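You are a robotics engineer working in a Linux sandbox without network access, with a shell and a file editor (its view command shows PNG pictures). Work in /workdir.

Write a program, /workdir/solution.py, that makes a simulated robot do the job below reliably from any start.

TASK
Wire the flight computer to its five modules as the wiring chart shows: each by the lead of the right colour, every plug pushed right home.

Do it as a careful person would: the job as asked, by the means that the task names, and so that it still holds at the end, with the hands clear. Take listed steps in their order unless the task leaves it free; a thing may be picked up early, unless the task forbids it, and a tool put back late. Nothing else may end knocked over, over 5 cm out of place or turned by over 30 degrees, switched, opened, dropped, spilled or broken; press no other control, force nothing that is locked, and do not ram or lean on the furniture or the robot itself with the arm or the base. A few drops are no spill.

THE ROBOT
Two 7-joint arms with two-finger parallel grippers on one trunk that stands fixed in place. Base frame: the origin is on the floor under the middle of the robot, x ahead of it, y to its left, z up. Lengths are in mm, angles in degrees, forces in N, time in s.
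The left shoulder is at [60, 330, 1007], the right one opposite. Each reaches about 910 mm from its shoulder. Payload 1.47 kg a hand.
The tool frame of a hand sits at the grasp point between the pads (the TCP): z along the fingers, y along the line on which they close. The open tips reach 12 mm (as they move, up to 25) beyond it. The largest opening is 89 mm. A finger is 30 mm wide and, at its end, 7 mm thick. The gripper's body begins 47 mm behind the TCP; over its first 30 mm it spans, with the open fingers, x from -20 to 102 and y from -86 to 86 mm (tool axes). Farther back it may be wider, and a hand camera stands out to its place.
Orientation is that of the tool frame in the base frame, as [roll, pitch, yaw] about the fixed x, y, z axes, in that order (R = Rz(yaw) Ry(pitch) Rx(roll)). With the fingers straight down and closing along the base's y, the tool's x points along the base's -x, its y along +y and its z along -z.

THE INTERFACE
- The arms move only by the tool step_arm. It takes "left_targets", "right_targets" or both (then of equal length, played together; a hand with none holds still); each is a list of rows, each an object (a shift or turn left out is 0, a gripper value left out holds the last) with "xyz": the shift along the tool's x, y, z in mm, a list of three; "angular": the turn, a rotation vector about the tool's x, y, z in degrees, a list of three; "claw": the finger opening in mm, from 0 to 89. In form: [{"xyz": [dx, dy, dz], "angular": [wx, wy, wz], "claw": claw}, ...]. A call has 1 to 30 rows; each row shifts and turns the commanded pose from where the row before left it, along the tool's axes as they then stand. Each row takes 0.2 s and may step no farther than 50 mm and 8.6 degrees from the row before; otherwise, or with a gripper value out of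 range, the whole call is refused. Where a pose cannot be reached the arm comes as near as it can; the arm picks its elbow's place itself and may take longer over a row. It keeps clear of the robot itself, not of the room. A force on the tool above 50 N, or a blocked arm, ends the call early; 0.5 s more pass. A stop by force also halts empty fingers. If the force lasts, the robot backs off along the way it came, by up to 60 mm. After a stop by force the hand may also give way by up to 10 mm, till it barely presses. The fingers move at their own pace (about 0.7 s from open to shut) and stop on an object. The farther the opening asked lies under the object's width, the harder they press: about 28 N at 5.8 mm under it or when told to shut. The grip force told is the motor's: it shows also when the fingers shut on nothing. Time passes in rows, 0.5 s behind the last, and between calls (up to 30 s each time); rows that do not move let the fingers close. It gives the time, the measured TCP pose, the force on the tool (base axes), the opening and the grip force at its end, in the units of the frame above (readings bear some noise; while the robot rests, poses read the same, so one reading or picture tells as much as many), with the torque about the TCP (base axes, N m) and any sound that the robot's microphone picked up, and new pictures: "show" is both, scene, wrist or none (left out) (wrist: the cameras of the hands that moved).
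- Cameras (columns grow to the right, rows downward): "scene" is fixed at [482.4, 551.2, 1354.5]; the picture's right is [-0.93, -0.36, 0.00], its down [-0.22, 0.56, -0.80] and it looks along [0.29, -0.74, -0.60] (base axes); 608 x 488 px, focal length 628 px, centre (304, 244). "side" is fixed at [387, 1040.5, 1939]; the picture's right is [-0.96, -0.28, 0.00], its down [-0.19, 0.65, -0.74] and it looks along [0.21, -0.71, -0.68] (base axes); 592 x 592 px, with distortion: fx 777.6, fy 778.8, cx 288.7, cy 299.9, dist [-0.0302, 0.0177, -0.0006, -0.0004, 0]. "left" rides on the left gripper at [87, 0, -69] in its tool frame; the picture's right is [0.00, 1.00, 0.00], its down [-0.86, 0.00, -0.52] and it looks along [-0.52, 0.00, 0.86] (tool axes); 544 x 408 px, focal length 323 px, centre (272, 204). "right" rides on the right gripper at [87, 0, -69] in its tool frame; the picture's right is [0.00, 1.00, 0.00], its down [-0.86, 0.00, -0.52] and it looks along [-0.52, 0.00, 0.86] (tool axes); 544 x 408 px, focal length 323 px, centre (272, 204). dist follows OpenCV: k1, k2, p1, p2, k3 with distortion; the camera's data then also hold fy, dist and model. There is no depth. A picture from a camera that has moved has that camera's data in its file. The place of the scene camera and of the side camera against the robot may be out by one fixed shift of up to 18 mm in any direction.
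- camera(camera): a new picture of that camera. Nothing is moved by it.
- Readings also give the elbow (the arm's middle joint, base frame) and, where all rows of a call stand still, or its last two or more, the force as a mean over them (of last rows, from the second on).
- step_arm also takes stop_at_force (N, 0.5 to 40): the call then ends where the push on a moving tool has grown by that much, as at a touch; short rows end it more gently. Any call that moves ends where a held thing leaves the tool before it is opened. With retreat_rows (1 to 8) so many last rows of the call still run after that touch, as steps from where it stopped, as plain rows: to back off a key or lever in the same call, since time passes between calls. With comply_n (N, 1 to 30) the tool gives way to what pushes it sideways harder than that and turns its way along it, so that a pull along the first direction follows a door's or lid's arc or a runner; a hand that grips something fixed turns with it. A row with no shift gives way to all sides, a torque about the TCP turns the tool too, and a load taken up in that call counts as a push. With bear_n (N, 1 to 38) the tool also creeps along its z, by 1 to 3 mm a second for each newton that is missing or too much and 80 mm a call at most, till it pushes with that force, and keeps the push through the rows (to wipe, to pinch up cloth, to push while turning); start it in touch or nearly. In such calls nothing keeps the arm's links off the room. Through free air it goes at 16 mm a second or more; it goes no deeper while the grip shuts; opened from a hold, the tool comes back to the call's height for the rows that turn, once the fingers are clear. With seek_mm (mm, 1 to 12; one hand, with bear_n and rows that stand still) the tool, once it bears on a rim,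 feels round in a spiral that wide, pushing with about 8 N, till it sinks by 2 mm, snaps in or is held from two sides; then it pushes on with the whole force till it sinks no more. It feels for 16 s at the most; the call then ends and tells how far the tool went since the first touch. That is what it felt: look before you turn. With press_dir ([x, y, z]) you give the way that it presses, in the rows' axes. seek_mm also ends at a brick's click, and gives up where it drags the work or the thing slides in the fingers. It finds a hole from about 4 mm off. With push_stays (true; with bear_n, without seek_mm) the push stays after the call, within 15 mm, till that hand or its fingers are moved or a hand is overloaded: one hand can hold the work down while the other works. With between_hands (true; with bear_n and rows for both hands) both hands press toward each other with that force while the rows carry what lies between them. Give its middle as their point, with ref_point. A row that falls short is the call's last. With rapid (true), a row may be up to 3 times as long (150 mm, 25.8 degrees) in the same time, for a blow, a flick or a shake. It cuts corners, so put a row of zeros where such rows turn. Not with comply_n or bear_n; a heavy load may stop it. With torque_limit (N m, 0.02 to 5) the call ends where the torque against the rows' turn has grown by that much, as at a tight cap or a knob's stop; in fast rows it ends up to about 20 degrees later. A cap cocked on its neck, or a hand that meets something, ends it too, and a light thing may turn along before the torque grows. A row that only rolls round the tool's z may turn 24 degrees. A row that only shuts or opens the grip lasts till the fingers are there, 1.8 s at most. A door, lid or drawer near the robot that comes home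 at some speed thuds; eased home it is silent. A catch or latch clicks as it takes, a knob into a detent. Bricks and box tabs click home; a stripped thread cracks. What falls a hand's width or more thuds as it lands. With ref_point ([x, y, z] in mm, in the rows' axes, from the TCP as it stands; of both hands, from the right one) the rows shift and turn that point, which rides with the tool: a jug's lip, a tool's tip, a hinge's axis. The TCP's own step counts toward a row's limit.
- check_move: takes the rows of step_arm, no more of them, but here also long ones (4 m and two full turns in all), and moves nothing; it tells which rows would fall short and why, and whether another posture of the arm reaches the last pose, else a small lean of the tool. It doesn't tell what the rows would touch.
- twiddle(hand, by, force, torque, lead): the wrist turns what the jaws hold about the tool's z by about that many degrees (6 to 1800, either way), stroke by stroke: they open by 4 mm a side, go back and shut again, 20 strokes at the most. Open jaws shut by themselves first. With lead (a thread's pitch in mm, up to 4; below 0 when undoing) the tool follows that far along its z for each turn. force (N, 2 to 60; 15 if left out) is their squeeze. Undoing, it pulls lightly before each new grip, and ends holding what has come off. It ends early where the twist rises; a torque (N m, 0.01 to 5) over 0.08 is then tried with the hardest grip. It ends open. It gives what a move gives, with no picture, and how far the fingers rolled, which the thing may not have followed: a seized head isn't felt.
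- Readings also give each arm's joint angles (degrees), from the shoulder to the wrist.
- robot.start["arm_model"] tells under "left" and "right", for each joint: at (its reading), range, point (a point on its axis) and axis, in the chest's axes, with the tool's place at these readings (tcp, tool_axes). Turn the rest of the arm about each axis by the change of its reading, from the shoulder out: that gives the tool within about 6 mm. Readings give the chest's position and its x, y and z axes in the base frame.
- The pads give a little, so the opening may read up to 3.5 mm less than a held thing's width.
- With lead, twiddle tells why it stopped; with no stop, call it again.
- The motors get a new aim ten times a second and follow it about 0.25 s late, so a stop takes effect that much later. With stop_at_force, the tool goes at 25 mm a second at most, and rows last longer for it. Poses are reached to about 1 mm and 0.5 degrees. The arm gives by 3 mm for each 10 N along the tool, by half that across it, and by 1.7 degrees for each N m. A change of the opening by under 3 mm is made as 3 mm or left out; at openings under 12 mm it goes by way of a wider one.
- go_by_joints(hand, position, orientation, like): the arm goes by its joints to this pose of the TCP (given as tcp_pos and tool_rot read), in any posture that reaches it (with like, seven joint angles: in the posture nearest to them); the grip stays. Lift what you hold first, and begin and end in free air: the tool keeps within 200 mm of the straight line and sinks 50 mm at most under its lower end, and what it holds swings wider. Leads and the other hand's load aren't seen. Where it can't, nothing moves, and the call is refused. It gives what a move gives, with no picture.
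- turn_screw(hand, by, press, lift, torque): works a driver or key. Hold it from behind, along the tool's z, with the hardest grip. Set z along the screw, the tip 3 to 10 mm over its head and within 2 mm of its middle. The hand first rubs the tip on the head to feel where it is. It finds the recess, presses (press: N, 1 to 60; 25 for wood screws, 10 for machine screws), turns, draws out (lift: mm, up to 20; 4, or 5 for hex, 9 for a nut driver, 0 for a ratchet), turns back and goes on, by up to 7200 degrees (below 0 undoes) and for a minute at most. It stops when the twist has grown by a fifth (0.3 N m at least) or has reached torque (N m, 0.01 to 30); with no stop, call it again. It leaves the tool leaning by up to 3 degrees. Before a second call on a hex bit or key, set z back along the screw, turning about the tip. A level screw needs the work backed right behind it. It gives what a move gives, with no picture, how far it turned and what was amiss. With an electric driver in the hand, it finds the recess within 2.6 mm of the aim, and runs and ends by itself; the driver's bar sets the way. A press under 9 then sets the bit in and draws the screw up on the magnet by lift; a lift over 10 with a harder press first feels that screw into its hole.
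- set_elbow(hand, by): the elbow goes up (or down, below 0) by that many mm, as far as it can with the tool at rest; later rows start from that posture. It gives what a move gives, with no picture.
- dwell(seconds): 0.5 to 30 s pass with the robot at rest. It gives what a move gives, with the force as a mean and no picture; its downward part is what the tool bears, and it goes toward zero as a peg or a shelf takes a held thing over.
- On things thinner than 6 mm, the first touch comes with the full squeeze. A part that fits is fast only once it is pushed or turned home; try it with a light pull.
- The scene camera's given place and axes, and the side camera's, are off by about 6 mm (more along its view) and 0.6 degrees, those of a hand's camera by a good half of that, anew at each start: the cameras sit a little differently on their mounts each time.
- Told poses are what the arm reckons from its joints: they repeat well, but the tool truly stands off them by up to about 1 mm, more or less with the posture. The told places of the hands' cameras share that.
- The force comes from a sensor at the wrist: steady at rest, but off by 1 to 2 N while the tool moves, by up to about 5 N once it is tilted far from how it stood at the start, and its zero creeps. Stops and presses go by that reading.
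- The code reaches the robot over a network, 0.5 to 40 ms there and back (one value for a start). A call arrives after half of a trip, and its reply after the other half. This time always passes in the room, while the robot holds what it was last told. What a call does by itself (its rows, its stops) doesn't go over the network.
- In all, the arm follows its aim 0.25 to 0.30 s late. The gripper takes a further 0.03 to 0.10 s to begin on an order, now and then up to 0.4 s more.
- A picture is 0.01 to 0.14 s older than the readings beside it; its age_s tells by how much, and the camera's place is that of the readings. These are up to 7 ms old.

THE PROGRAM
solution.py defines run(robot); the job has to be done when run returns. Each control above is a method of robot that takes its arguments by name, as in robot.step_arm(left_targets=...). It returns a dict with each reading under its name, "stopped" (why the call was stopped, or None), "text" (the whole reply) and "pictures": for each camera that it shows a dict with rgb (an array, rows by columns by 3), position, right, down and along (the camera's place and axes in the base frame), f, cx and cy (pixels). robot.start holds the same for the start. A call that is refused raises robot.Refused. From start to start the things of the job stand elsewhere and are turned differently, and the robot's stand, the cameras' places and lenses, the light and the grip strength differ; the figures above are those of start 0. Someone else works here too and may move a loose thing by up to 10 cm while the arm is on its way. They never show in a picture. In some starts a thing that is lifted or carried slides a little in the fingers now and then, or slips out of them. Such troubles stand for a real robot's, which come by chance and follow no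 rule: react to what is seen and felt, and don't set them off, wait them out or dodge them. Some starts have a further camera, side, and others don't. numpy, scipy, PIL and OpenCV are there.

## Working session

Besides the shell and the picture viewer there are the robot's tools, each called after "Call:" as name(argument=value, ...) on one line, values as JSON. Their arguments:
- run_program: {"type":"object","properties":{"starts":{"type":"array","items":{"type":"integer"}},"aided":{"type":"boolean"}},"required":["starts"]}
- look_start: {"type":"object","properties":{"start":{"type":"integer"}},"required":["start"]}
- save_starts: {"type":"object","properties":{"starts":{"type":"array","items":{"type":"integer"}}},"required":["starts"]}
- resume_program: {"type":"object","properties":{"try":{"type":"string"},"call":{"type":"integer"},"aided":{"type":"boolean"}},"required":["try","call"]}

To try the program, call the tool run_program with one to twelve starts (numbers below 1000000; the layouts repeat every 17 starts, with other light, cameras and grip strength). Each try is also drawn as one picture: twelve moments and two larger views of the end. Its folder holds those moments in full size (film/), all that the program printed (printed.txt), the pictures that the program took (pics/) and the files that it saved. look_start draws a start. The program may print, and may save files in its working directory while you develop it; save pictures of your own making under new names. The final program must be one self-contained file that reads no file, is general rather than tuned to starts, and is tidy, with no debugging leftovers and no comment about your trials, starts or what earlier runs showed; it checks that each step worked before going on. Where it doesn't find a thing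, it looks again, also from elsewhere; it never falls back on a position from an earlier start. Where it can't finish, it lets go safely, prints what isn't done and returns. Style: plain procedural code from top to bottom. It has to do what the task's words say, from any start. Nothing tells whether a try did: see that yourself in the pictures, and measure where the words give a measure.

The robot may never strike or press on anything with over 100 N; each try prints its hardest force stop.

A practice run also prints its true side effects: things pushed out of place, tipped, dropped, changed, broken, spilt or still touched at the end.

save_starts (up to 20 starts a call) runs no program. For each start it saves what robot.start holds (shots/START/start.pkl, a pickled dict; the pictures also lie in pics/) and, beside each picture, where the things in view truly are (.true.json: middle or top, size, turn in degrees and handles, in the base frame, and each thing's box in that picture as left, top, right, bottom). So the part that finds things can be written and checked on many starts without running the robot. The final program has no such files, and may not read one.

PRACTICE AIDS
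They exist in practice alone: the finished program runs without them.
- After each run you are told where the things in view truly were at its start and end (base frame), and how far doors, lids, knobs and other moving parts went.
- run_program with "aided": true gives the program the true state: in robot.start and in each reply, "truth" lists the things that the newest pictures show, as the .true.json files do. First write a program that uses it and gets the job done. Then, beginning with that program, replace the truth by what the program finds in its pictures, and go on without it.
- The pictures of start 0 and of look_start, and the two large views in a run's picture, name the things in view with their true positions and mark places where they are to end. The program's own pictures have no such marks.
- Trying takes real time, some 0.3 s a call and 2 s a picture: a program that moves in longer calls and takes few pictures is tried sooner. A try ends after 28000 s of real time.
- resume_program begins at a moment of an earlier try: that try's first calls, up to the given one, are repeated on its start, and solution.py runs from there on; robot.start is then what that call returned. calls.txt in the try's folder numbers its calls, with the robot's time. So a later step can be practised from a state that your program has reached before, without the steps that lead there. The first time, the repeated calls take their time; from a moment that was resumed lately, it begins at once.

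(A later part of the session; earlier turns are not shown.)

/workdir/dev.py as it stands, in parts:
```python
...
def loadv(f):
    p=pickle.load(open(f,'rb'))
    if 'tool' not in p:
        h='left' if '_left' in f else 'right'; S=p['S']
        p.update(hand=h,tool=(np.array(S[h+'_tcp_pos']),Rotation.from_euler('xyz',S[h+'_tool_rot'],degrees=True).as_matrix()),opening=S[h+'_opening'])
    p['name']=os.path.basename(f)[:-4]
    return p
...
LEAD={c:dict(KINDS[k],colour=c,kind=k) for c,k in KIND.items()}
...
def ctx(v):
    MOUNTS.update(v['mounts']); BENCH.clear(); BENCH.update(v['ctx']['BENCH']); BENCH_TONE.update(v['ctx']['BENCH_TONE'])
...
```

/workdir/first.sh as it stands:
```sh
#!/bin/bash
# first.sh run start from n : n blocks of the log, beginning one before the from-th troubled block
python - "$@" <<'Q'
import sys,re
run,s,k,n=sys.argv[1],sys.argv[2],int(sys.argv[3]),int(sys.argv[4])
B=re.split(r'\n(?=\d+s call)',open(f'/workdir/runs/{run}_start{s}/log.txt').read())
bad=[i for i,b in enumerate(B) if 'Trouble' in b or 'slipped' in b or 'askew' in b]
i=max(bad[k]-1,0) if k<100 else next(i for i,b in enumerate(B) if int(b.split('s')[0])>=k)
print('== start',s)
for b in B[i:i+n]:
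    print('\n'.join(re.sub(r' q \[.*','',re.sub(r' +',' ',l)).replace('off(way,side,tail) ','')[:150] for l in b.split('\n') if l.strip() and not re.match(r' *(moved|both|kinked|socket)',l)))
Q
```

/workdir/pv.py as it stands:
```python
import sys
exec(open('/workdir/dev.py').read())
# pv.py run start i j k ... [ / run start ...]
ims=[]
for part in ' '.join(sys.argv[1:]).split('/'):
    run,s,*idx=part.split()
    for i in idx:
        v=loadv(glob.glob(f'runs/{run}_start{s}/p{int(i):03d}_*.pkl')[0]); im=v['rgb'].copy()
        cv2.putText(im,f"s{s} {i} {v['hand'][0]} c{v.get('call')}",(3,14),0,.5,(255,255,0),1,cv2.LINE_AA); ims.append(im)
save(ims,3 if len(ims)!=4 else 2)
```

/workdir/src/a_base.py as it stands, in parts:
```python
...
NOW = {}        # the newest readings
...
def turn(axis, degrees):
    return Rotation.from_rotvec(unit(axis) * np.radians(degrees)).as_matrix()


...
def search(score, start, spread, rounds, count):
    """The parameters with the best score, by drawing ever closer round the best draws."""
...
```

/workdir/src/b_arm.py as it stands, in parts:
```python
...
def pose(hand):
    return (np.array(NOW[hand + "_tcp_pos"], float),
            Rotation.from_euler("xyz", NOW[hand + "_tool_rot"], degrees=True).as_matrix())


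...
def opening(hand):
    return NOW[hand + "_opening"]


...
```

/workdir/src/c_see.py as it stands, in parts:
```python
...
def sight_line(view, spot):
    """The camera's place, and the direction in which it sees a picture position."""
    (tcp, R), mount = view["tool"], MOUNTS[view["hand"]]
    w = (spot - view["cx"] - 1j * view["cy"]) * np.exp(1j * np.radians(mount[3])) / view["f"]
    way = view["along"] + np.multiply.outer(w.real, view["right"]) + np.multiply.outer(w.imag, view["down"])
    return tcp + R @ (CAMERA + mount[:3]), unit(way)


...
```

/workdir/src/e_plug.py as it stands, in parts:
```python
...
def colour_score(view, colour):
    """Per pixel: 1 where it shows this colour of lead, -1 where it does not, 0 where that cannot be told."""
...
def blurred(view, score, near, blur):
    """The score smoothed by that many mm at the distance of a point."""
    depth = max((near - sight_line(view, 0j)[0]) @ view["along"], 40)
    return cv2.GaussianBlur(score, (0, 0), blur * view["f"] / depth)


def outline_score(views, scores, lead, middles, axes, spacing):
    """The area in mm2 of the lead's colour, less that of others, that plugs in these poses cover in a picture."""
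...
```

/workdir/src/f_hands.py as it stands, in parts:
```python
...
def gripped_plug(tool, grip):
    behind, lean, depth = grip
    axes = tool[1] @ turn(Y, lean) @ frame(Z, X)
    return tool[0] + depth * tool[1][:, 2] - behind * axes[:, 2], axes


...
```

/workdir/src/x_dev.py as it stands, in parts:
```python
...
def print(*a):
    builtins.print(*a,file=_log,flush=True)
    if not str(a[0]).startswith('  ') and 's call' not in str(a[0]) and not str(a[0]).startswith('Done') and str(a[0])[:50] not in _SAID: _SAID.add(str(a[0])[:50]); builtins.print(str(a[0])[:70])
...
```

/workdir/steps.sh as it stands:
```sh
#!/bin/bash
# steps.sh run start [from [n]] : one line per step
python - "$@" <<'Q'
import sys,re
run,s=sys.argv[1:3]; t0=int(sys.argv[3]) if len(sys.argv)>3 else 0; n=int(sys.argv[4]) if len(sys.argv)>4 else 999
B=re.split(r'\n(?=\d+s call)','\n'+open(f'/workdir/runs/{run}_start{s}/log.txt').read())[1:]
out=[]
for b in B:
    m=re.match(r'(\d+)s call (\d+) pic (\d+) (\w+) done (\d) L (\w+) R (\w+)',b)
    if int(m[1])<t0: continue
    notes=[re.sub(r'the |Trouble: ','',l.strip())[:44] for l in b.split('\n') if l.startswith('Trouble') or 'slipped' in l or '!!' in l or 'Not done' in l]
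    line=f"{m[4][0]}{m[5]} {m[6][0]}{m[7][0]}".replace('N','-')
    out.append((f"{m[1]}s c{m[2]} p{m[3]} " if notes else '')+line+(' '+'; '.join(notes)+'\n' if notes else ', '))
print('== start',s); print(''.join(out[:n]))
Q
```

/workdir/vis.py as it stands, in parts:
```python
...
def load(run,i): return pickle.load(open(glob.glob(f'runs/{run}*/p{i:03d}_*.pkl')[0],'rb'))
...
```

View /workdir/v/a.png

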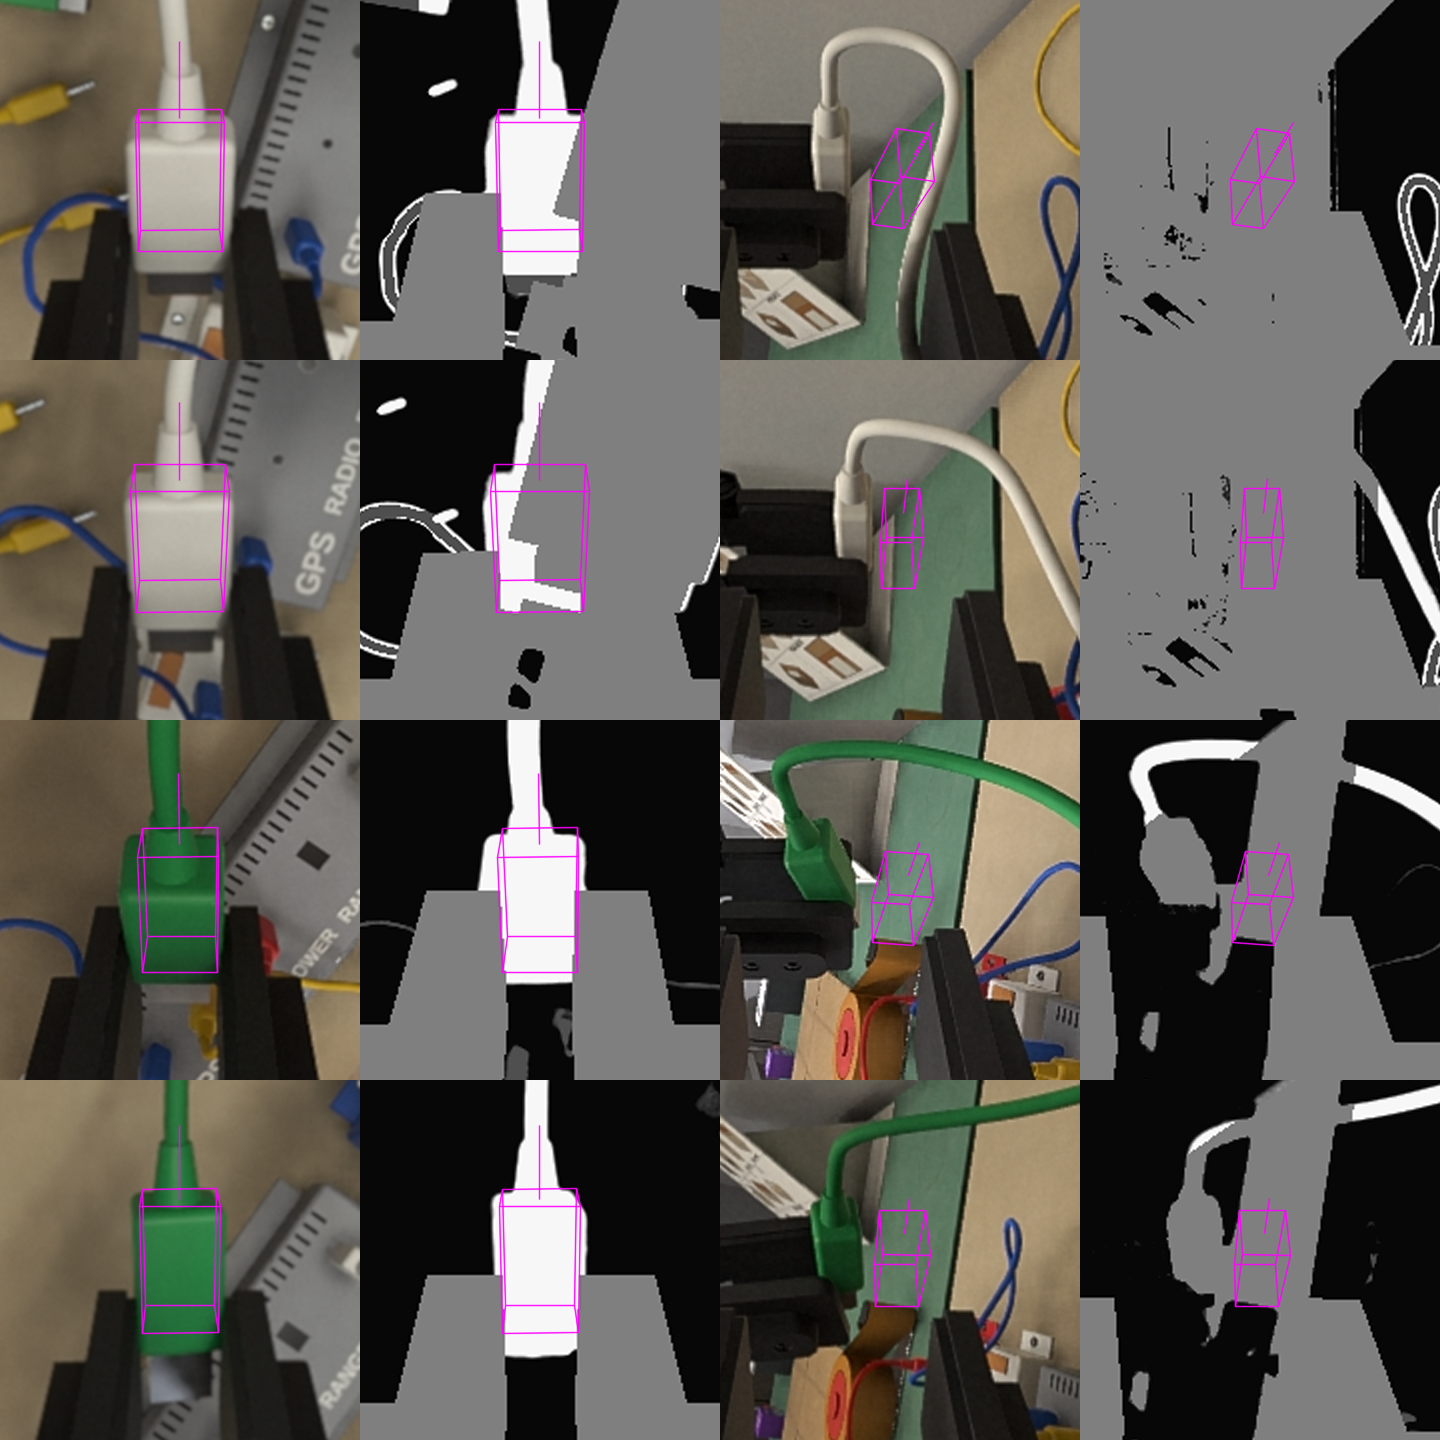

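```bash
cd /workdir && python - <<'Q'
import re,glob
for f in sorted(glob.glob('runs/02[356]_start*/log.txt')):
    B=re.split(r'\n(?=\d+s call)','\n'+open(f).read())[1:]; seen=set()
    for i,b in enumerate(B):
        m=re.match(r'(\d+)s call (\d+) pic (\d+) (\w+) done (\d)',b)
        c=re.search(r'choice (\w+) (\w+) (\[.*?\]) at (\[.*?\]) width (\S+) cost (\S+)',b)
        if c and m[4] not in seen:
            seen.add(m[4])
            if c[2]=='carry':
                print(f.split('/')[1],m[4],'p',m[3],c[1],c[4],c[5],c[6])
                for l in re.findall(r'seen (\[.*?\]) tail (\[.*?\]) thin (\[.*?\])',b): print('      ',*l)
Q
./steps.sh 026 9 600 30; ./steps.sh 026 13 600 30
```

```text
023_start2 yellow p 60 left [740.1 141.9 744. ] 3.4 59
       [691.8  98.4 748. ] [-0.99, 0.11, -0.0] [-0.08, -0.7, 0.71]
025_start10 green p 88 right [ 731.1 -105.1  747.6] 15.5 78
       [ 731.1 -105.1  747.6] [0.46, -0.89, -0.03] [-0.07, -0.07, 1.0]
       [ 701.  -149.7  748.2] [0.41, -0.91, -0.07] [0.04, -0.05, 1.0]
025_start13 green p 116 right [ 730.6 -123.7  746.9] 15.5 76
       [ 730.6 -123.7  746.9] [0.81, -0.58, -0.04] [0.02, -0.04, 1.0]
       [ 698.3 -168.1  746.9] [0.85, -0.53, -0.05] [0.05, -0.02, 1.0]
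025_start14 green p 137 right [ 723.  -153.6  747.4] 15.5 75
       [ 723.  -153.6  747.4] [0.89, -0.45, -0.04] [0.02, -0.05, 1.0]
       [ 696.1 -200.9  746.9] [0.91, -0.41, -0.02] [0.02, -0.01, 1.0]
025_start3 yellow p 45 left [751.6  13.2 742.3] 3.4 78
       [709.2  28.3 746.4] [0.93, -0.36, -0.03] [0.02, -0.01, 1.0]
       [695.8 -25.1 746.7] [0.96, -0.29, -0.04] [0.04, -0.01, 1.0]
025_start3 green p 127 right [ 721.  -121.1  747.6] 15.5 77
       [741.9 -69.6 747.6] [0.93, -0.37, -0.07] [0.07, -0.03, 1.0]
       [ 721.  -121.1  747.6] [0.92, -0.37, -0.08] [0.07, -0.03, 1.0]
025_start5 green p 195 right [ 676.8 -177.9  747.3] 3.4 75
       [ 652.3 -140.2  748.5] [0.56, -0.83, -0.02] [0.04, -0.0, 1.0]
       [689.6 -92.7 749.2] [0.54, -0.84, -0.01] [-0.81, -0.52, 0.28]
025_start8 green p 81 right [ 706.2 -124.   745.4] 15.5 75
       [ 706.2 -124.   745.4] [0.91, -0.4, 0.02] [-0.02, 0.01, 1.0]
       [732.6 -90.3 745.9] [0.32, -0.95, -0.02] [0.07, 0.0, 1.0]
026_start13 green p 96 right [ 698.2 -168.   746.7] 15.5 75
       [ 730.7 -123.8  746.8] [0.81, -0.58, -0.03] [0.0, -0.05, 1.0]
       [ 698.2 -168.   746.7] [0.85, -0.53, -0.04] [0.04, -0.01, 1.0]
026_start14 green p 111 right [ 696.  -201.   747.6] 15.5 74
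       [ 719.6 -159.4  747.7] [0.92, -0.39, -0.08] [-0.07, 0.03, -1.0]
       [ 696.  -201.   747.6] [0.91, -0.4, -0.07] [0.06, -0.04, 1.0]
026_start3 green p 100 right [ 721.1 -121.2  747.5] 15.5 76
       [ 721.1 -121.2  747.5] [0.92, -0.37, -0.07] [0.06, -0.03, 1.0]
       [740.1 -76.3 747.5] [0.95, -0.31, -0.07] [0.06, -0.03, 1.0]
026_start9 green p 103 right [ 720.2 -137.5  747. ] 15.5 75
       [ 720.2 -137.5  747. ] [0.97, -0.24, -0.06] [0.06, -0.02, 1.0]
       [733.9 -83.6 747. ] [0.97, -0.22, -0.06] [0.06, -0.01, 1.0]
== start 9
r0 rf, r1 -f, r1 r-, g0 --, g0 -c, 729s c553 p109 g0 -- there is no room for fingers
g0 --, g0 -c, g0 --, 863s c651 p126 g0 f- !! askew right rear 16.5
g0 fc, 944s c717 p137 g0 f- !! askew right rear 15.5
g0 fc, 1008s c771 p148 g0 f- !! askew right rear 16.0
g0 fc, 1070s c823 p159 g0 f- !! askew right rear 15.5
g0 fc, 1122s c870 p170 g0 f- !! askew right rear 15.5
g0 fc, 1174s c918 p181 g0 f- !! askew right rear 15.5
g0 fc, 1225s c965 p192 g0 f- !! askew right rear 16.0
g0 fc, 1276s c1012 p203 g0 f- !! askew right rear 15.5
g0 fc, 1328s c1061 p214 g0 f- !! askew right rear 16.0
g0 fc, 1379s c1108 p225 g0 f- !! askew right rear 15.5
g0 fc, 1429s c1155 p236 g0 f- !! askew right rear 15.5

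== start 13
g0 -c, g0 --, g0 f-, g0 fr, 715s c569 p115 g1 f- cord is in way of right hand; !! 584 ['heard: pop']
735s c585 p118 g1 f- !! stopped 597 step_arm stopped in row 2 (ri; cord is in way of right hand
754s c602 p121 g1 f- !! stopped 614 step_arm stopped in row 2 (ri; cord is in way of right hand
773s c618 p124 g1 f- cord is in way of right hand
792s c635 p127 g1 f- !! stopped 647 step_arm stopped in row 2 (ri; cord is in way of right hand
g1 l-, 829s c661 p130 g1 -- !! 670 ['heard: pop']
845s c671 p130 g0 -r !! refused right [ 575.9 -339.   938.3] [ 15; !! refused right [ 583.  -290.5  937.9] [  -; !! refused right [ 589.4 -238.7  938.7] [ -2; !! refused right [ 596.6 -189.   938.7] [ -5
877s c695 p134 g0 f- there is no place that both hands reach
900s c713 p137 g0 f- there is no place that both hands reach
900s c713 p137 g0 f- there is no place that both hands reach
900s c713 p137 g0 f- there is no place that both hands reach
g0 f-, 916s c722 p137 g0 -- there is no room for fingers
954s c751 p142 g0 -- there is no room for fingers
991s c779 p147 g0 -- !! stopped 803 step_arm stopped in row 4 (ri
g0 -c, 1044s c816 p152 g0 -- !! 818 ['heard: thud, thud']; lead is not in sight
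1066s c831 p154 g0 -- lead is not in sight
1082s c844 p156 g0 -- lead is not in sight
1097s c857 p158 g0 -- lead is not in sight
1111s c870 p160 g0 -- lead is not in sight
1139s c893 p164 g0 -- lead is not in sight
1154s c905 p166 g0 -- lead is not in sight
1169s c918 p168 g0 -- lead is not in sight
1184s c931 p170 g0 -- lead is not in sight
```

```bash
cd /workdir && ./first.sh 026 9 660 6 && python pv.py 026 9 103 104 109 110 114 115 120 121 122
```

```text
== start 9
661s call 506 pic 101 red done 1 L rear R None
 in left pic 101 [ 0.9 -0.3 -0.4] tilt 1 wanted 0
 seek left snap True 6.1s went [ -1.2 0.4 -19.3] turned 2.7 open 12.0 F [ 0.8 -0.3 -0.2] ['uch: [-0.6, 0.5, -8.4]']
680s call 518 pic 103 green done 0 L None R None
 seen [ 720.2 -137.5 747. ] tail [0.97, -0.24, -0.06] thin [0.06, -0.02, 1.0] err [2.2 1.7 1.1] tilt 90 yaw -105.0 z [740.0, 753.0]
 seen [733.9 -83.6 747. ] tail [0.97, -0.22, -0.06] thin [0.06, -0.01, 1.0] err [2. 1.6 1.1] tilt 90 yaw -105.0 z [740.0, 753.0]
 choice right carry [ 0. 0. 20.5] at [ 720.2 -137.5 747. ] width 15.5 cost 75 way [-0.06, 0.03, -1.0]
 relook [ 0.1 -1.2 0.1] tail [0.97, -0.24, -0.07] share 0.99 err [2.4 0.5 1.2] tilt 90 yaw -105.0 z [740.0, 753.0]
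 shut 15.5 F [-0.4 -0.1 0. ]
 in right pic 108 [-0.1 -0.9 -1.7] tilt 84 wanted 88
714s call 546 pic 109 green done 0 L None R carry
 lay right [698.3 -40. 788.4] yaw -60 from [ 697.5 -236.2 1193.2] [ 0. 0. 0.5 50. ] cost -10 finite 129
729s call 553 pic 109 green done 0 L None R None
 seen [701.2 -42.2 753.6] tail [0.45, -0.87, 0.21] thin [-0.57, -0.1, 0.81] err [ 0.8 -0.3 0.4] tilt 74 yaw -146.0 z [736.0, 769.0]
 choice left front [-19.5 12. 20.5] at [701.2 -42.2 753.6] width 15.5 cost -21 way [0.26, -0.1, -0.96]
 relook [-1.4 -1.7 -3.5] tail [0.44, -0.89, 0.07] share 0.73 err [ 2.4 2. -3. ] tilt 74 yaw -144.0 z [736.0, 770.0]
 short 2.75 off [-2. 2. 3.2] F [ 0. -0.1 -0.2]
Trouble: there is no room for the fingers
774s call 586 pic 114 green done 0 L None R None
 seen [ 768.3 -170.3 748.9] tail [0.16, 0.99, 0.02] thin [0.96, -0.15, -0.23] err [1.2 3.7 2.9] tilt 90 yaw -11.0 z [740.0, 753.0]
 choice right carry [ 0. 0. 18.5] at [ 768.3 -170.3 748.9] width 15.5 cost 88 way [0.05, 0.01, -1.0]
 relook [-0.3 -0.4 -0.3] tail [0.17, 0.98, -0.05] share 1.00 err [0.9 3.3 2.7] tilt 90 yaw -11.0 z [740.0, 753.0]
 shut 15.5 F [-0.4 0.5 1.1]
 in right pic 119 [ 2.7 -0.2 -3.9] tilt 87 wanted 90
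807s call 613 pic 120 green done 0 L None R carry
 lay right [673.3 -80. 787.4] yaw -60 from [ 698.2 -276.4 1192.5] [ 0. 0. 0.5 50. ] cost -4 finite 129
```

View /workdir/v/a.png

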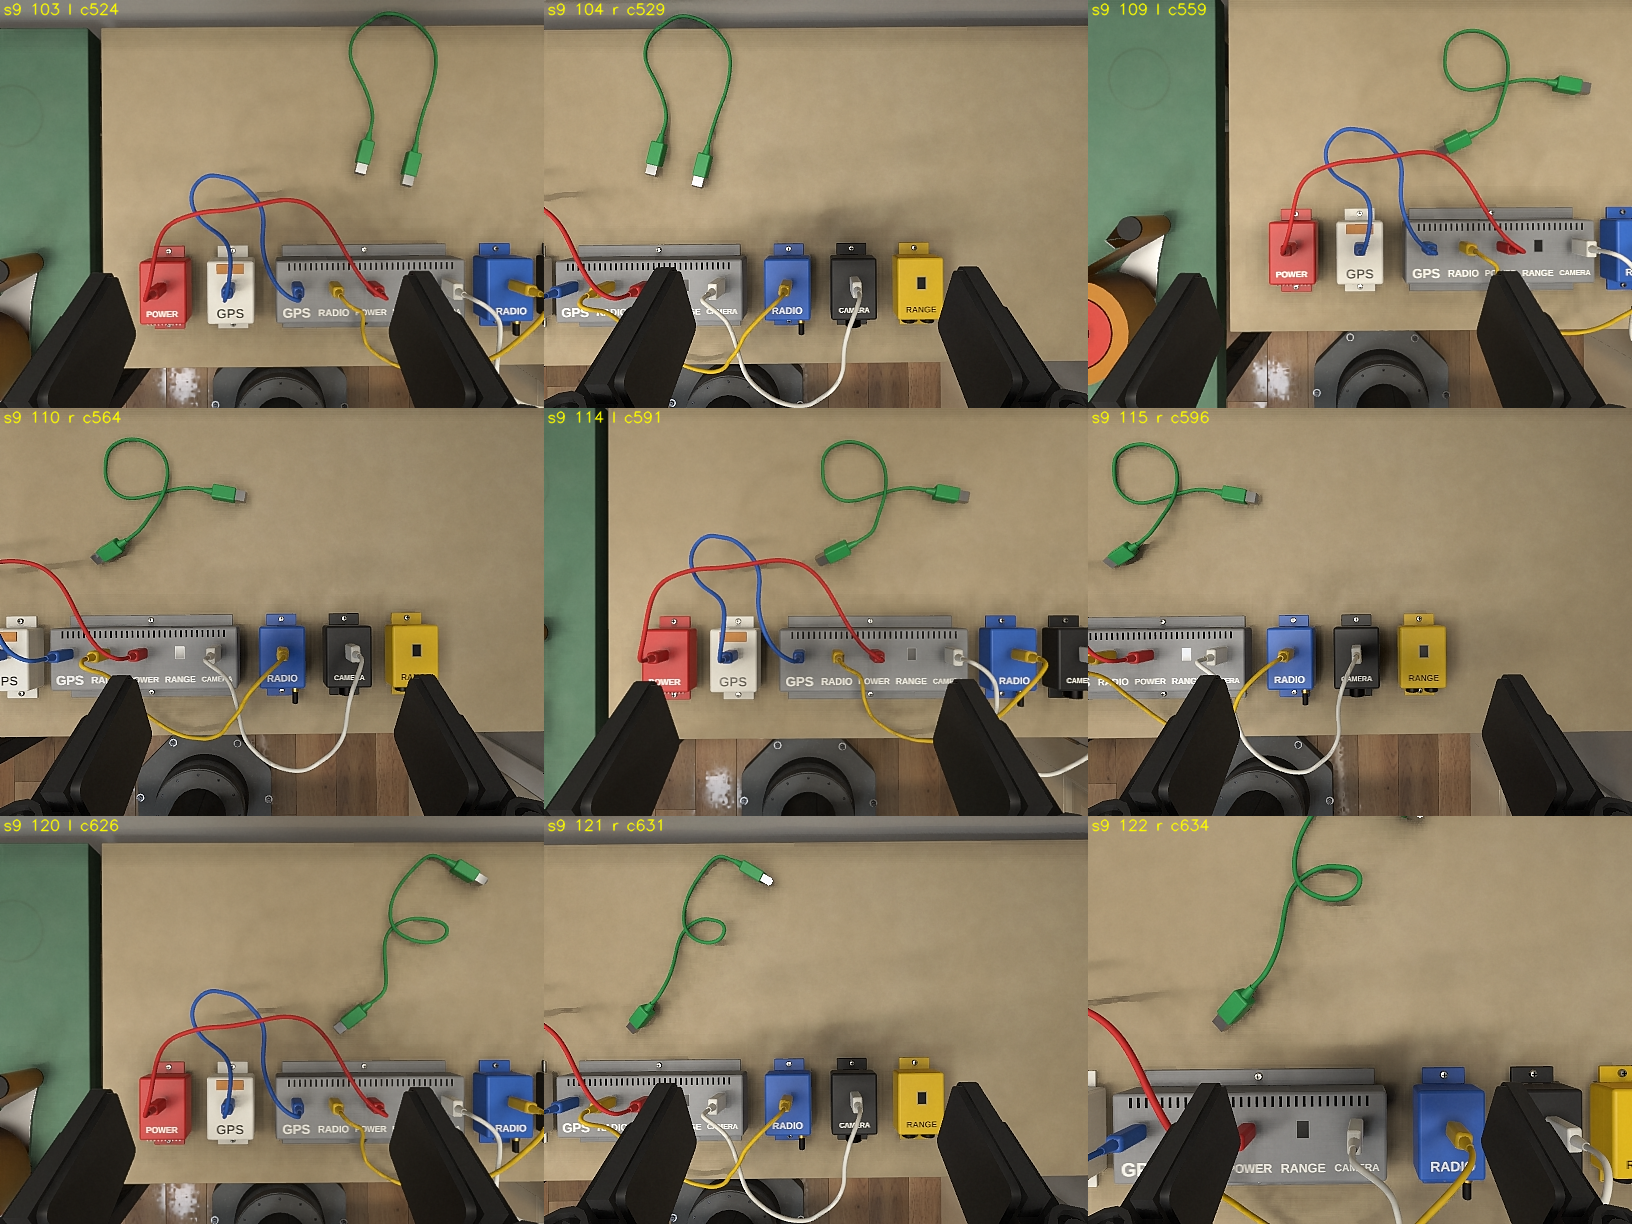

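```bash
cd /workdir && ls runs/026_start13 | grep -v pkl; grep -n "socket \[" runs/026_start13/log.txt | head -24 | cut -c1-90; grep END runs/026_start13/log.txt; grep -n "seek\|push snap" runs/026_start13/log.txt | cut -c1-170; ls runs/026_start13/*.pkl | tail -3; python pv.py 026 13 0 1 114 116 117 166
```

```text
calls.txt
film
film.png
log.txt
pics
printed.txt
solution.py
264:   socket [583.2  70.6 769. ] seen True match 0.34
265:   socket [583.2  70.6 769. ] seen False match 1.00
266:   socket [583.1  -2.3 769.1] seen True match 0.31
267:   socket [583.1  -2.3 769.1] seen True match 0.38
268:   socket [ 582.9 -314.4  769.1] seen False match 1.00
269:   socket [ 582.9 -314.4  769.1] seen True match 0.17
270:   socket [ 583.2 -166.2  769.1] seen True match -0.21
271:   socket [ 583.2 -166.2  769.1] seen True match -0.03
272:   socket [ 582.6 -239.4  769.1] seen False match 0.98
273:   socket [ 582.6 -239.4  769.1] seen True match 0.27
274:   socket [583.2 -43.4 769.1] seen True match 0.25
275:   socket [583.2 -43.4 769.1] seen True match 0.26
276:   socket [583.  145.6 769. ] seen True match 0.20
277:   socket [583.  145.6 769. ] seen False match 1.00
278:   socket [583.  -84.3 769.1] seen True match 0.41
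279:   socket [583.  -84.3 769.1] seen True match 0.47
290:   socket [583.2  70.6 769. ] seen True match 0.34
291:   socket [583.2  70.6 769. ] seen False match 1.00
292:   socket [583.1  -2.3 769.1] seen True match 0.30
293:   socket [583.1  -2.3 769.1] seen True match 0.37
294:   socket [ 582.9 -314.4  769.1] seen False match 1.00
295:   socket [ 582.9 -314.4  769.1] seen True match 0.17
296:   socket [ 583.2 -166.2  769.1] seen True match -0.20
297:   socket [ 583.2 -166.2  769.1] seen True match -0.12
  END [('w', [584.0, -314.0, 786.0], 5), ('w', [583.0, -167.0, 783.0], 0), ('y', [583.0, -44.0, 781.0], 0), ('y', [585.0, -233.0, 775.0], 91), ('g', [515.0, -596.0, 10.0], 90), ('g', [504.0, -652.0, 11.0], 100), ('b', [583.0, -3.0, 781.0], 0), ('b', [583.0, 70.0, 781.0], 0), ('r', [583.0, -85.0, 783.0], 0), ('r', [583.0, 145.0, 783.0], 1)]
24:   seek left snap True 3.8s went [  0.5   0.  -22.1] turned 2.3 open 11.9 F [-2.1 -0.8  1.3] ['ch: [-0.5, -0.3, -9.5]']
34:   seek left snap True 3.7s went [ -1.6   0.  -20.2] turned 2.5 open 11.9 F [-3.  -0.4  1.7] ['h: [-1.6, -0.1, -13.9]']
54:   seek right snap True 5.7s went [ -1.5  -0.1 -14.5] turned 3.4 open 9.9 F [1.3 1.6 1.4] ['h: [-1.2, -0.1, -10.5]']
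72:   seek right snap True 4.1s went [ -1.8  -0.2 -14.7] turned 2.4 open 9.9 F [1.4 0.8 2.1] ['uch: [-1.7, 0.4, -9.7]']
92:   seek right snap True 3.7s went [ -1.1  -0.2 -18.4] turned 2.8 open 11.9 F [1.1 1.2 1.8] ['ch: [-1.0, 0.4, -10.5]']
102:   seek right snap True 3.9s went [  0.3   0.3 -19. ] turned 2.4 open 11.9 F [1.  1.5 2.2] ['ch: [-0.9, 1.0, -10.5]']
124:   seek left snap True 4.5s went [ -0.4  -0.2 -18.7] turned 2.6 open 11.9 F [-1.8 -0.6  1.9] ['uch: [-0.9, 0.2, -7.5]']
134:   seek left snap True 6.9s went [ -1.3  -0.1 -18.9] turned 2.9 open 11.9 F [-1.2 -1.3  0.6] ['uch: [-0.7, 0.7, -8.4]']
163:   seek right snap True 3.7s went [  1.1  -0.1 -18.2] turned 2.5 open 13.2 F [2.  2.  2.2] ['uch: [-0.3, 0.5, -9.9]']
runs/026_start13/p197_right.pkl
runs/026_start13/p198_left.pkl
runs/026_start13/p199_right.pkl
```

View /workdir/v/a.png

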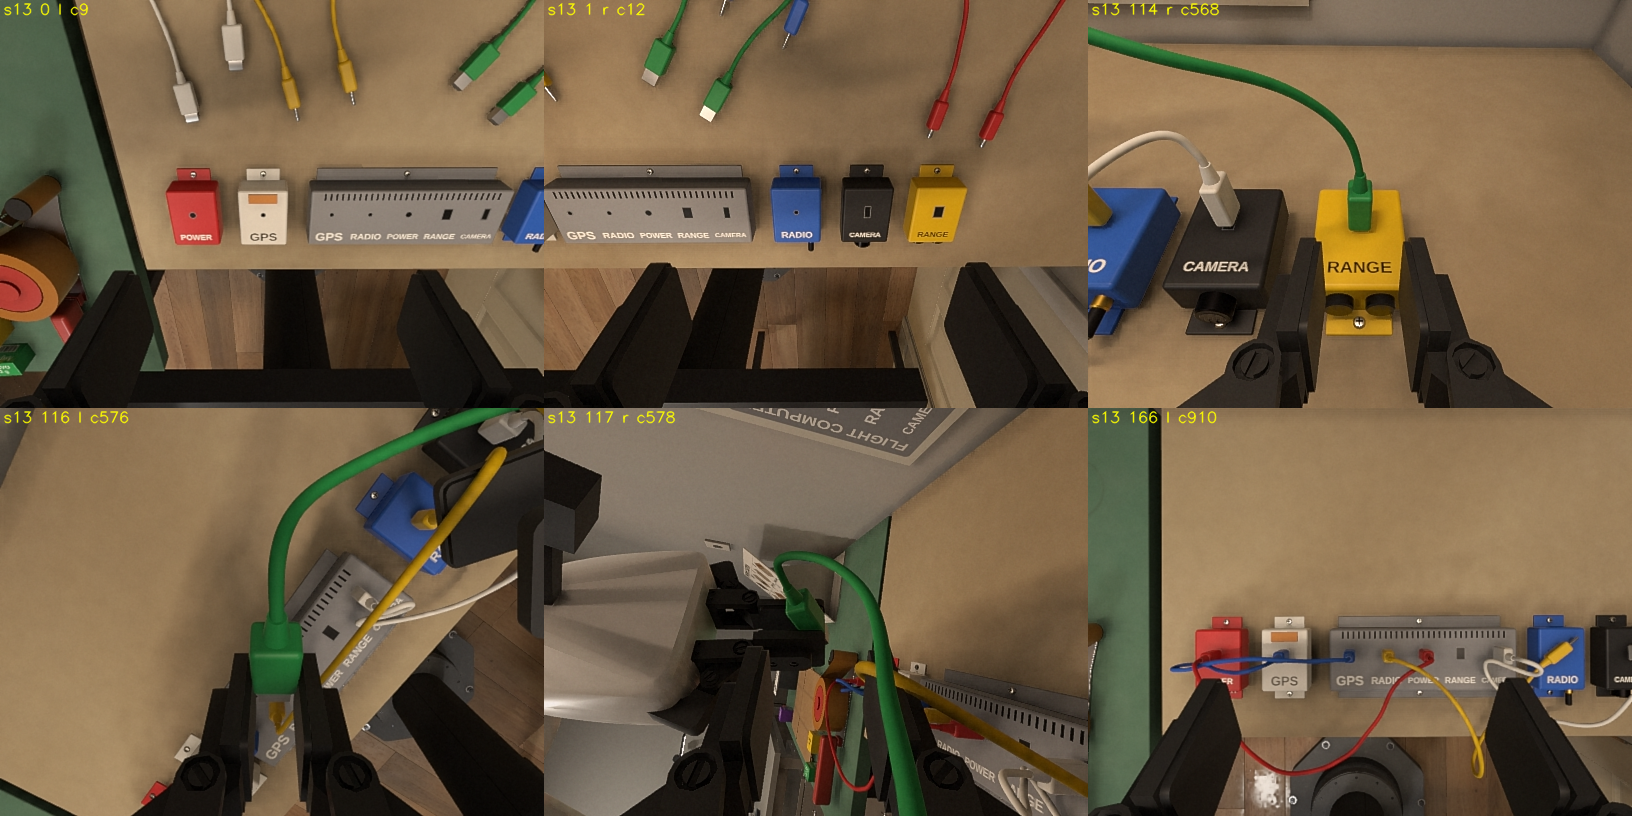

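```bash
cd /workdir && cat > t46.py <<'Q'
exec(open('dev.py').read())
run,s,col,y=sys.argv[1],sys.argv[2],sys.argv[3],float(sys.argv[4]); last=None
for f in sorted(glob.glob(f'runs/{run}_start{s}/p[0-9]*.pkl')):
    v=loadv(f)
    for t in v['S'].get('truth',[]):
        if t['name']==col+' plug' and abs(t['centre'][1]-y)<12 and t['centre'][0]<600 and t['centre'][2]<800:
            k=(t['centre'],t.get('tilt'))
            if k!=last: print(v['name'],v['call'],k)
            last=k
Q
python t46.py 026 13 white -315; python - <<'Q'
import pickle
v=pickle.load(open('/workdir/runs/026_start13/p114_right.pkl','rb'))
for t in v['S']['truth']: print({k:t[k] for k in t if k!='box'})
Q
./first.sh 026 13 215 5
```

```text
p045_right 212 ([584.0, -315.0, 796.0], 2)
p046_right 217 ([583.0, -315.0, 784.0], 0)
p050_right 241 ([583.0, -312.0, 784.0], 8)
p053_right 253 ([584.0, -310.0, 785.0], 16)
p054_right 261 ([585.0, -314.0, 786.0], 5)
p068_right 333 ([584.0, -314.0, 786.0], 5)
{'name': 'white lead', 'centre': [553.0, -215.0, 803.0], 'corners': [[578.0, -148.0, 791.0], [537.0, -174.0, 770.0], [521.0, -258.0, 813.0], [586.0, -313.0, 808.0]], 'top_z': 831.0}
{'name': 'white plug', 'centre': [584.0, -314.0, 786.0], 'size': [17.0, 10.0, 47.0], 'yaw': 0.0, 'tilt': 5, 'foot_top_z': [762.0, 811.0]}
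{'name': 'white plug', 'centre': [583.0, -167.0, 783.0], 'size': [17.0, 10.0, 47.0], 'yaw': 179.0, 'tilt': 0, 'foot_top_z': [760.0, 807.0]}
{'name': 'yellow lead', 'centre': [592.0, -155.0, 881.0], 'corners': [[584.0, -44.0, 824.0], [583.0, -44.0, 805.0], [583.0, -240.0, 805.0], [591.0, -235.0, 872.0]], 'top_z': 936.0}
{'name': 'yellow plug', 'centre': [583.0, -44.0, 781.0], 'size': [12.0, 12.0, 52.0], 'yaw': -91.0, 'tilt': 0, 'foot_top_z': [755.0, 807.0]}
{'name': 'yellow plug', 'centre': [583.0, -240.0, 781.0], 'size': [12.0, 12.0, 52.0], 'yaw': -90.0, 'tilt': 0, 'foot_top_z': [755.0, 807.0]}
{'name': 'green lead', 'centre': [598.0, -273.0, 899.0], 'corners': [[662.0, -153.0, 950.0], [556.0, -334.0, 878.0], [583.0, -390.0, 805.0], [672.0, -167.0, 959.0]], 'top_z': 959.0}
{'name': 'green plug', 'centre': [583.0, -390.0, 781.0], 'size': [16.0, 13.0, 51.0], 'yaw': 0.0, 'tilt': 0, 'foot_top_z': [756.0, 807.0]}
{'name': 'green plug', 'centre': [652.0, -138.0, 936.0], 'size': [16.0, 13.0, 51.0], 'yaw': -146.0, 'tilt': 53, 'foot_top_z': [915.0, 956.0]}
{'name': 'blue lead', 'centre': [580.0, 98.0, 819.0], 'corners': [[573.0, 179.0, 794.0], [572.0, 179.0, 799.0], [583.0, -3.0, 805.0], [583.0, -3.0, 805.0]], 'top_z': 837.0}
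{'name': 'blue plug', 'centre': [583.0, -3.0, 781.0], 'size': [12.0, 12.0, 52.0], 'yaw': 0.0, 'tilt': 0, 'foot_top_z': [755.0, 807.0]}
{'name': 'blue plug', 'centre': [583.0, 70.0, 781.0], 'size': [12.0, 12.0, 52.0], 'yaw': 91.0, 'tilt': 0, 'foot_top_z': [755.0, 807.0]}
{'name': 'red lead', 'centre': [534.0, 34.0, 831.0], 'corners': [[582.0, 145.0, 805.0], [497.0, 78.0, 837.0], [501.0, -8.0, 826.0], [583.0, -85.0, 805.0]], 'top_z': 846.0}
{'name': 'red plug', 'centre': [583.0, -85.0, 783.0], 'size': [12.0, 12.0, 48.0], 'yaw': -1.0, 'tilt': 0, 'foot_top_z': [759.0, 807.0]}
{'name': 'red plug', 'centre': [583.0, 145.0, 783.0], 'size': [12.0, 12.0, 48.0], 'yaw': -180.0, 'tilt': 1, 'foot_top_z': [759.0, 807.0]}
== start 13
219s call 181 pic 40 white done 0 L front R None
 hangs [ 666.3 -139.1 917.4] off [ 8.3 5.3 -1.6] tail [0.02, -0.02, 1.0] twist 9 awk 0.00 err [-0.7 0.9 0.4] tilt 1 yaw 23.0 z [894.0, 941.0]
 relook [ 0.5 -0.1 -0. ] tail [0.03, -0.01, 1.0] share 0.99 err [-0.2 0.8 0.4] tilt 1 yaw 23.0 z [894.0, 941.0]
 shut 9.9 F [1.3 0.6 1.3] lean 21
 in right pic 44 [ 0.7 -0.7 -1.5] tilt 1 wanted 2
250s call 206 pic 45 white done 0 L front R rear
 in right pic 45 [ 1.1 -0.1 -1.3] tilt 2 wanted 0
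 seek right snap True 5.7s went [ -1.5 -0.1 -14.5] turned 3.4 open 9.9 F [1.3 1.6 1.4] ['h: [-1.2, -0.1, -10.5]']
267s call 218 pic 47 white done 1 L front R None
 in left pic 47 [ 0.8 -0.2 0.4] tilt 74 wanted 75
 slid [ 22. 13.9 -11.9] area 226 err [ -1.5 6.1 -23.9] tilt 74 yaw -165.0 z [923.0, 945.0]
 !! stopped 229 step_arm stopped in row 2 (right hand): the force on the tool changed by as much as was asked; the commanded pose now l
 arrived False dF [-1.2 -0.4 0. ] grip 27.8
 taken 35.3 17.2 dF [-1.2 -0.4 0. ]
Trouble: the cord is in the way of the right hand
285s call 234 pic 50 white done 1 L front R None
 in left pic 50 [ 0.5 -0.3 0.6] tilt 74 wanted 75
 slid [13.4 1.6 -3.2] area 78 err [ 0.3 0.3 -13.5] tilt 74 yaw -164.0 z [923.0, 945.0]
 arrived True dF [-0.3 -1.7 0.6] grip 15.5
 taken 9.9 17.2 dF [-3.2 -1.8 6.5]
 in right pic 53 [ 1.1 0.3 -0.6] tilt 75 wanted 74
309s call 254 pic 54 white done 1 L None R rear
 in right pic 54 [ 0.4 -0.6 -1. ] tilt 1 wanted 0
 seek right snap True 4.1s went [ -1.8 -0.2 -14.7] turned 2.4 open 9.9 F [1.4 0.8 2.1] ['uch: [-1.7, 0.4, -9.7]']
```

```bash
cd /workdir && cat > t47.py <<'Q'
import pickle,glob,re,sys,numpy as np
for run in sys.argv[1:]:
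  for d in sorted(glob.glob(f'runs/{run}_start*')):
    log=open(d+'/log.txt').read(); steps=[(int(m[1]),m[2][0]+m[3]+m[4][0]+m[5][0]) for m in re.finditer(r's call \d+ pic (\d+) (\w+) done (\d) L (\w+) R (\w+)',log)]
    seated={}; out=[]; arch={}
    for i,f in enumerate(sorted(glob.glob(d+'/p[0-9]*.pkl'))):
        T=pickle.load(open(f,'rb'))['S'].get('truth',[]); st=([s for k,s in steps if k<=i] or [''])[-1]
        for t in T:
            c=t['centre'] if 'centre' in t else None
            if t['name'].endswith('plug') and abs(c[0]-583)<9 and 779<c[2]<790 and t.get('tilt',0)<30:
                k=(t['name'][0],round(c[1]/20)); ti=t.get('tilt',0)
                if ti>=3 and ti>seated.get(k,0): out.append(f"{t['name'][0]}@{c[1]:.0f} p{i} {st} t{ti} z{c[2]:.0f}")
                seated[k]=max(ti,seated.get(k,0))
            if t['name'].endswith('lead') and st and st[0]!=t['name'][0] and sum(k[0]==t['name'][0] for k in seated)>=2: arch.setdefault(t['name'][0],[]).append((t['top_z']-769,c[0]-583))
    print(d[5:],'; '.join(out[:7]),'| arch',{k:(int(v[0][0]),int(v[0][1]),int(v[-1][0])) for k,v in arch.items()})
Q
python t47.py 023 025 026
```

```text
023_start1 w@-213 p48 w1fN t6 z785; y@-137 p67 y1fN t9 z781 | arch {'b': (152, -21, 64), 'w': (66, -42, 61), 'y': (65, -26, 61), 'r': (64, 32, 64)}
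023_start14  | arch {}
023_start19 w@-215 p40 w0fr t3 z784; y@-137 p60 y1fN t9 z781 | arch {'b': (135, 42, 94), 'w': (87, 57, 75), 'y': (65, -25, 59), 'r': (98, 45, 98)}
023_start2 w@-67 p59 w1Nr t4 z784 | arch {'b': (138, 40, 95), 'w': (63, -60, 60), 'y': (68, 21, 67), 'r': (99, 44, 99)}
023_start5  | arch {'b': (122, 56, 122)}
023_start8  | arch {'b': (125, 56, 124), 'w': (83, 59, 83), 'y': (80, 55, 80)}
025_start10 r@-85 p87 r1rN t3 z783 | arch {'b': (98, 61, 64), 'w': (92, 58, 76), 'y': (88, 53, 73), 'r': (106, 46, 107)}
025_start13 r@138 p85 r1Nf t22 z784 | arch {'b': (136, 19, 59), 'w': (68, -60, 62), 'y': (86, 53, 64), 'g': (61, -30, 61)}
025_start14 r@88 p84 r1Nf t20 z785; r@93 p86 r1cN t4 z787 | arch {'b': (85, 25, 84), 'w': (68, -60, 66), 'y': (87, 53, 67), 'r': (104, 79, 104), 'g': (84, 40, 81)}
025_start3 r@138 p82 r1Nf t22 z784; y@-239 p89 r1cN t3 z781; r@-85 p321 w0NN t3 z783 | arch {'b': (62, 54, 60), 'w': (71, 13, 67), 'y': (139, 39, 86), 'g': (19, 2, -13), 'r': (89, -14, 93)}
025_start5 r@-84 p487 w0NN t3 z783; r@144 p498 w0cN t3 z784 | arch {'b': (106, 59, 60), 'y': (77, -44, 74), 'r': (83, 47, 61), 'g': (76, 37, 76)}
025_start8  | arch {'b': (63, -56, 63), 'w': (86, 59, 70), 'y': (82, 54, 70), 'r': (59, 41, 58)}
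026_start13 w@-312 p50 w1fN t8 z784; w@-310 p53 w1fN t16 z785; y@-240 p115 g1fN t4 z781 | arch {'b': (141, 15, 68), 'w': (77, -30, 62), 'y': (167, 9, 76), 'r': (77, -49, 77)}
026_start14  | arch {'b': (87, 25, 87), 'w': (74, 61, 67), 'y': (85, -53, 67), 'r': (76, -48, 76)}
026_start3  | arch {'b': (62, 55, 61), 'w': (77, -60, 66), 'y': (79, -55, 64), 'r': (76, -49, 76)}
026_start5  | arch {'b': (120, -55, 64), 'w': (71, 62, 68), 'y': (73, -25, 67), 'r': (73, 50, 73)}
026_start6 w@-314 p48 w1fN t4 z784; w@-313 p51 w1fN t5 z784 | arch {'b': (59, 53, 58), 'w': (64, -56, 59), 'y': (79, -55, 60), 'r': (81, -48, 81)}
026_start9 w@-166 p78 y1fN t3 z784 | arch {'b': (88, 62, 70), 'w': (103, -56, 68), 'y': (66, -53, 63), 'r': (71, 52, 71)}
```

```bash
cd /workdir && cat t44.py; grep -h "both #" runs/026_start6/log.txt | cut -c1-200 | head -20
```

```text
exec(open('dev.py').read())
st=pickle.load(open('shots/0/start.pkl','rb')); load_arms(st); NOW.update(st)
v=loadv(glob.glob('runs/025_start8/p020_*.pkl')[0]); ctx(v); y0=BENCH['row_y']
import builtins
for shift in (-50,100):
  BENCH['row_y']=(y0[0]+shift,y0[1]+shift)
  for name,helper,ym in (('red','right',145),('blue','right',70),('yellow','left',-240),('green','left',-390)):
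    HELD.clear(); HELD[helper]=dict(grip=(-19.5,0,20))
    for snags in (0,2):
      lead=dict(helper=helper,snags=snags,sockets=[dict(at=np.array([583,ym+shift,769.]))])
      builtins.print(name,shift,snags,end=''); 
      try: plan_pass(lead,helper)
      except Trouble as t: print(t)
   both #18 cost 66 right [ 607.2 -173.7 1229.3] [  3.  -7.  -0. 102.  51.  56. -70.] other [648.2 -92.3 939.6] [ 31.  38.   7. 111.   5. -37.  -7.]
   both #14 cost -236 right [ 647.7 -202.9  948. ] [  7.  22.   1.  94.  16.  59. -75.] other [ 646.4 -157.3  939.5] [ 46.  54.  -5.  95.   9. -53.  75.]
   both #14 cost -236 right [ 647.7 -202.9  948. ] [  7.  22.   1.  94.  16.  59. -75.] other [ 646.4 -157.3  939.5] [ 46.  54.  -5.  95.   9. -53.  75.]
   both #12 cost 60 left [ 635.5  -57.1 1229.5] [ 21.  20.   2.  70.  47.  60. -65.] other [ 646.3 -147.8  939.6] [ 15.  24.   5. 136.   7. -49.  -4.]
   both #14 cost -226 left [647.9 -41.3 948. ] [ 28.  39.   2.  68.  11.  63. -50.] other [646.6 -86.9 939.3] [-14.  45.  33. 127. -24. -63.  60.]
   both #14 cost -226 left [647.9 -41.3 948. ] [ 28.  39.   2.  68.  11.  63. -50.] other [646.6 -86.9 939.3] [-14.  45.  33. 127. -24. -63.  60.]
   both #14 cost -224 left [622.9 -29.3 948. ] [ 27.  32.   3.  79.  11.  58. -50.] other [621.6 -74.9 939.3] [  9.  39.   9. 129. -20. -71.  75.]
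   both #20 cost 60 left [ 634.9   20.4 1231.2] [ 12.  14.   3.  76.  50.  65. -72.] other [646.3 -72.7 939.6] [ 30.  28.   1. 129.  21. -47.  -9.]
   both #14 cost -230 left [647.3  34.6 950.9] [ 21.  31.   3.  81.  12.  60. -57.] other [646.2 -11.8 939.3] [ 21.  43.   4. 119. -13. -66.  77.]
   both #14 cost -230 left [647.3  34.6 950.9] [ 21.  31.   3.  81.  12.  60. -57.] other [646.2 -11.8 939.3] [ 21.  43.   4. 119. -13. -66.  77.]
   both #20 cost 62 right [ 635.6 -111.7 1229.2] [  4.  11.   0.  80.  53.  74. -79.] other [646.3 -21.4 939.6] [ 42.  35.   1. 113.  40. -43. -22.]
   both #14 cost -238 right [ 647.9 -127.8  947.7] [ 13.  25.   2.  90.  14.  58. -67.] other [646.5 -82.3 939.5] [ 37.  48.  -3. 108.  -0. -60.  78.]
   both #14 cost -238 right [ 647.9 -127.8  947.7] [ 13.  25.   2.  90.  14.  58. -67.] other [646.5 -82.3 939.5] [ 37.  48.  -3. 108.  -0. -60.  78.]
   both #12 cost 63 left [ 634.6 -128.5 1227.6] [ 26.  23.   6.  72.  60.  46. -74.] other [ 646.3 -222.8  939.6] [  3.  22.   4. 140. -10. -51.   2.]
   both #12 cost -226 left [ 638.  -116.5  949. ] [ 38.  36.  -3.  80.  16.  40. -29.] other [ 654.7 -163.1  939.3] [ -4.  23.   4. 121. 115.  65. -72.]
   both #12 cost -226 left [ 638.  -116.5  949. ] [ 38.  36.  -3.  80.  16.  40. -29.] other [ 654.7 -163.1  939.3] [ -4.  23.   4. 121. 115.  65. -72.]
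   both #12 cost -225 left [ 613.  -104.5  949. ] [ 38.  30.  -2.  89.  15.  36. -29.] other [ 629.7 -151.1  939.3] [ -3.  19.   3. 127. 117.  66. -74.]
```

```bash
cd /workdir && cat > t48.py <<'Q'
exec(open('dev.py').read())
import re,builtins
def fit1(view, lead, middle, axes, open_, pen=(0.7,0.5,0.7)):
    score=colour_score(view,lead['colour']); eye=sight_line(view,0j)[0]
    roll=turn(Z, 90 * (open_ < np.mean(lead["body"][:2])))
    def moved(change):
        swung = axes @ Rotation.from_rotvec(change[..., 1, None] * Y, degrees=True).as_matrix()
        return middle + change * (1, 0, 1) @ axes.T, swung @ roll
    def fit(change, blur=0.9):
        m,A=moved(change); w=((middle-eye)@(middle-eye))/((m-eye)**2).sum(1)
        return w*outline_score([view],[blurred(view,score,middle,blur)],lead,m,A,2.2*blur)-np.abs(change)@pen
    tries = np.array(list(itertools.product(range(-16, 17, 4), range(-90, 91, 15), range(-28, 29, 4))), float)
    change, area = search(fit, tries[fit(tries, 1.6).argmax()], (2, 6, 2), 8, 100)
    return change,area,moved(change)
if __name__=='__main__':
  for d in sorted(glob.glob('runs/02[56]_start*')):
    B=re.split(r'\n(?=\d+s call)','\n'+open(d+'/log.txt').read())[1:]; seen=set()
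    for b in B:
        m=re.match(r'(\d+)s call (\d+) pic (\d+) (\w+) done 1',b); i=re.search(r'in (\w+) pic (\d+) off\S* \[(.*?)\] tilt (\d+) wanted (\d+)',b)
        if m and i and 'slid [' in b and m[4] not in seen:
            seen.add(m[4]); h=i[1]
            f=[f for k in (1,2) for f in glob.glob(f'{d}/p{int(i[2])+k:03d}_{h}.pkl')][0]
            v=loadv(f); ctx(v); NOW.update(v['S']); H=v['ctx']['HELD'][h]
            mid,ax=gripped_plug(pose(h),H['grip']); c,a,_=fit1(v,LEAD[m[4]],mid,ax,opening(h))
            t=np.array(i[3].split(),float)
            builtins.print(d[5:],m[4][0],v['name'],f"true {t[0]:.0f},{int(i[4])-int(i[5])},{t[2]:.0f} seen {c[0]:.0f},{c[1]:.0f},{c[2]:.0f} area {a:.0f}")
Q
python t48.py | paste - - | column -t
```

```text
bash: column: command not found
```

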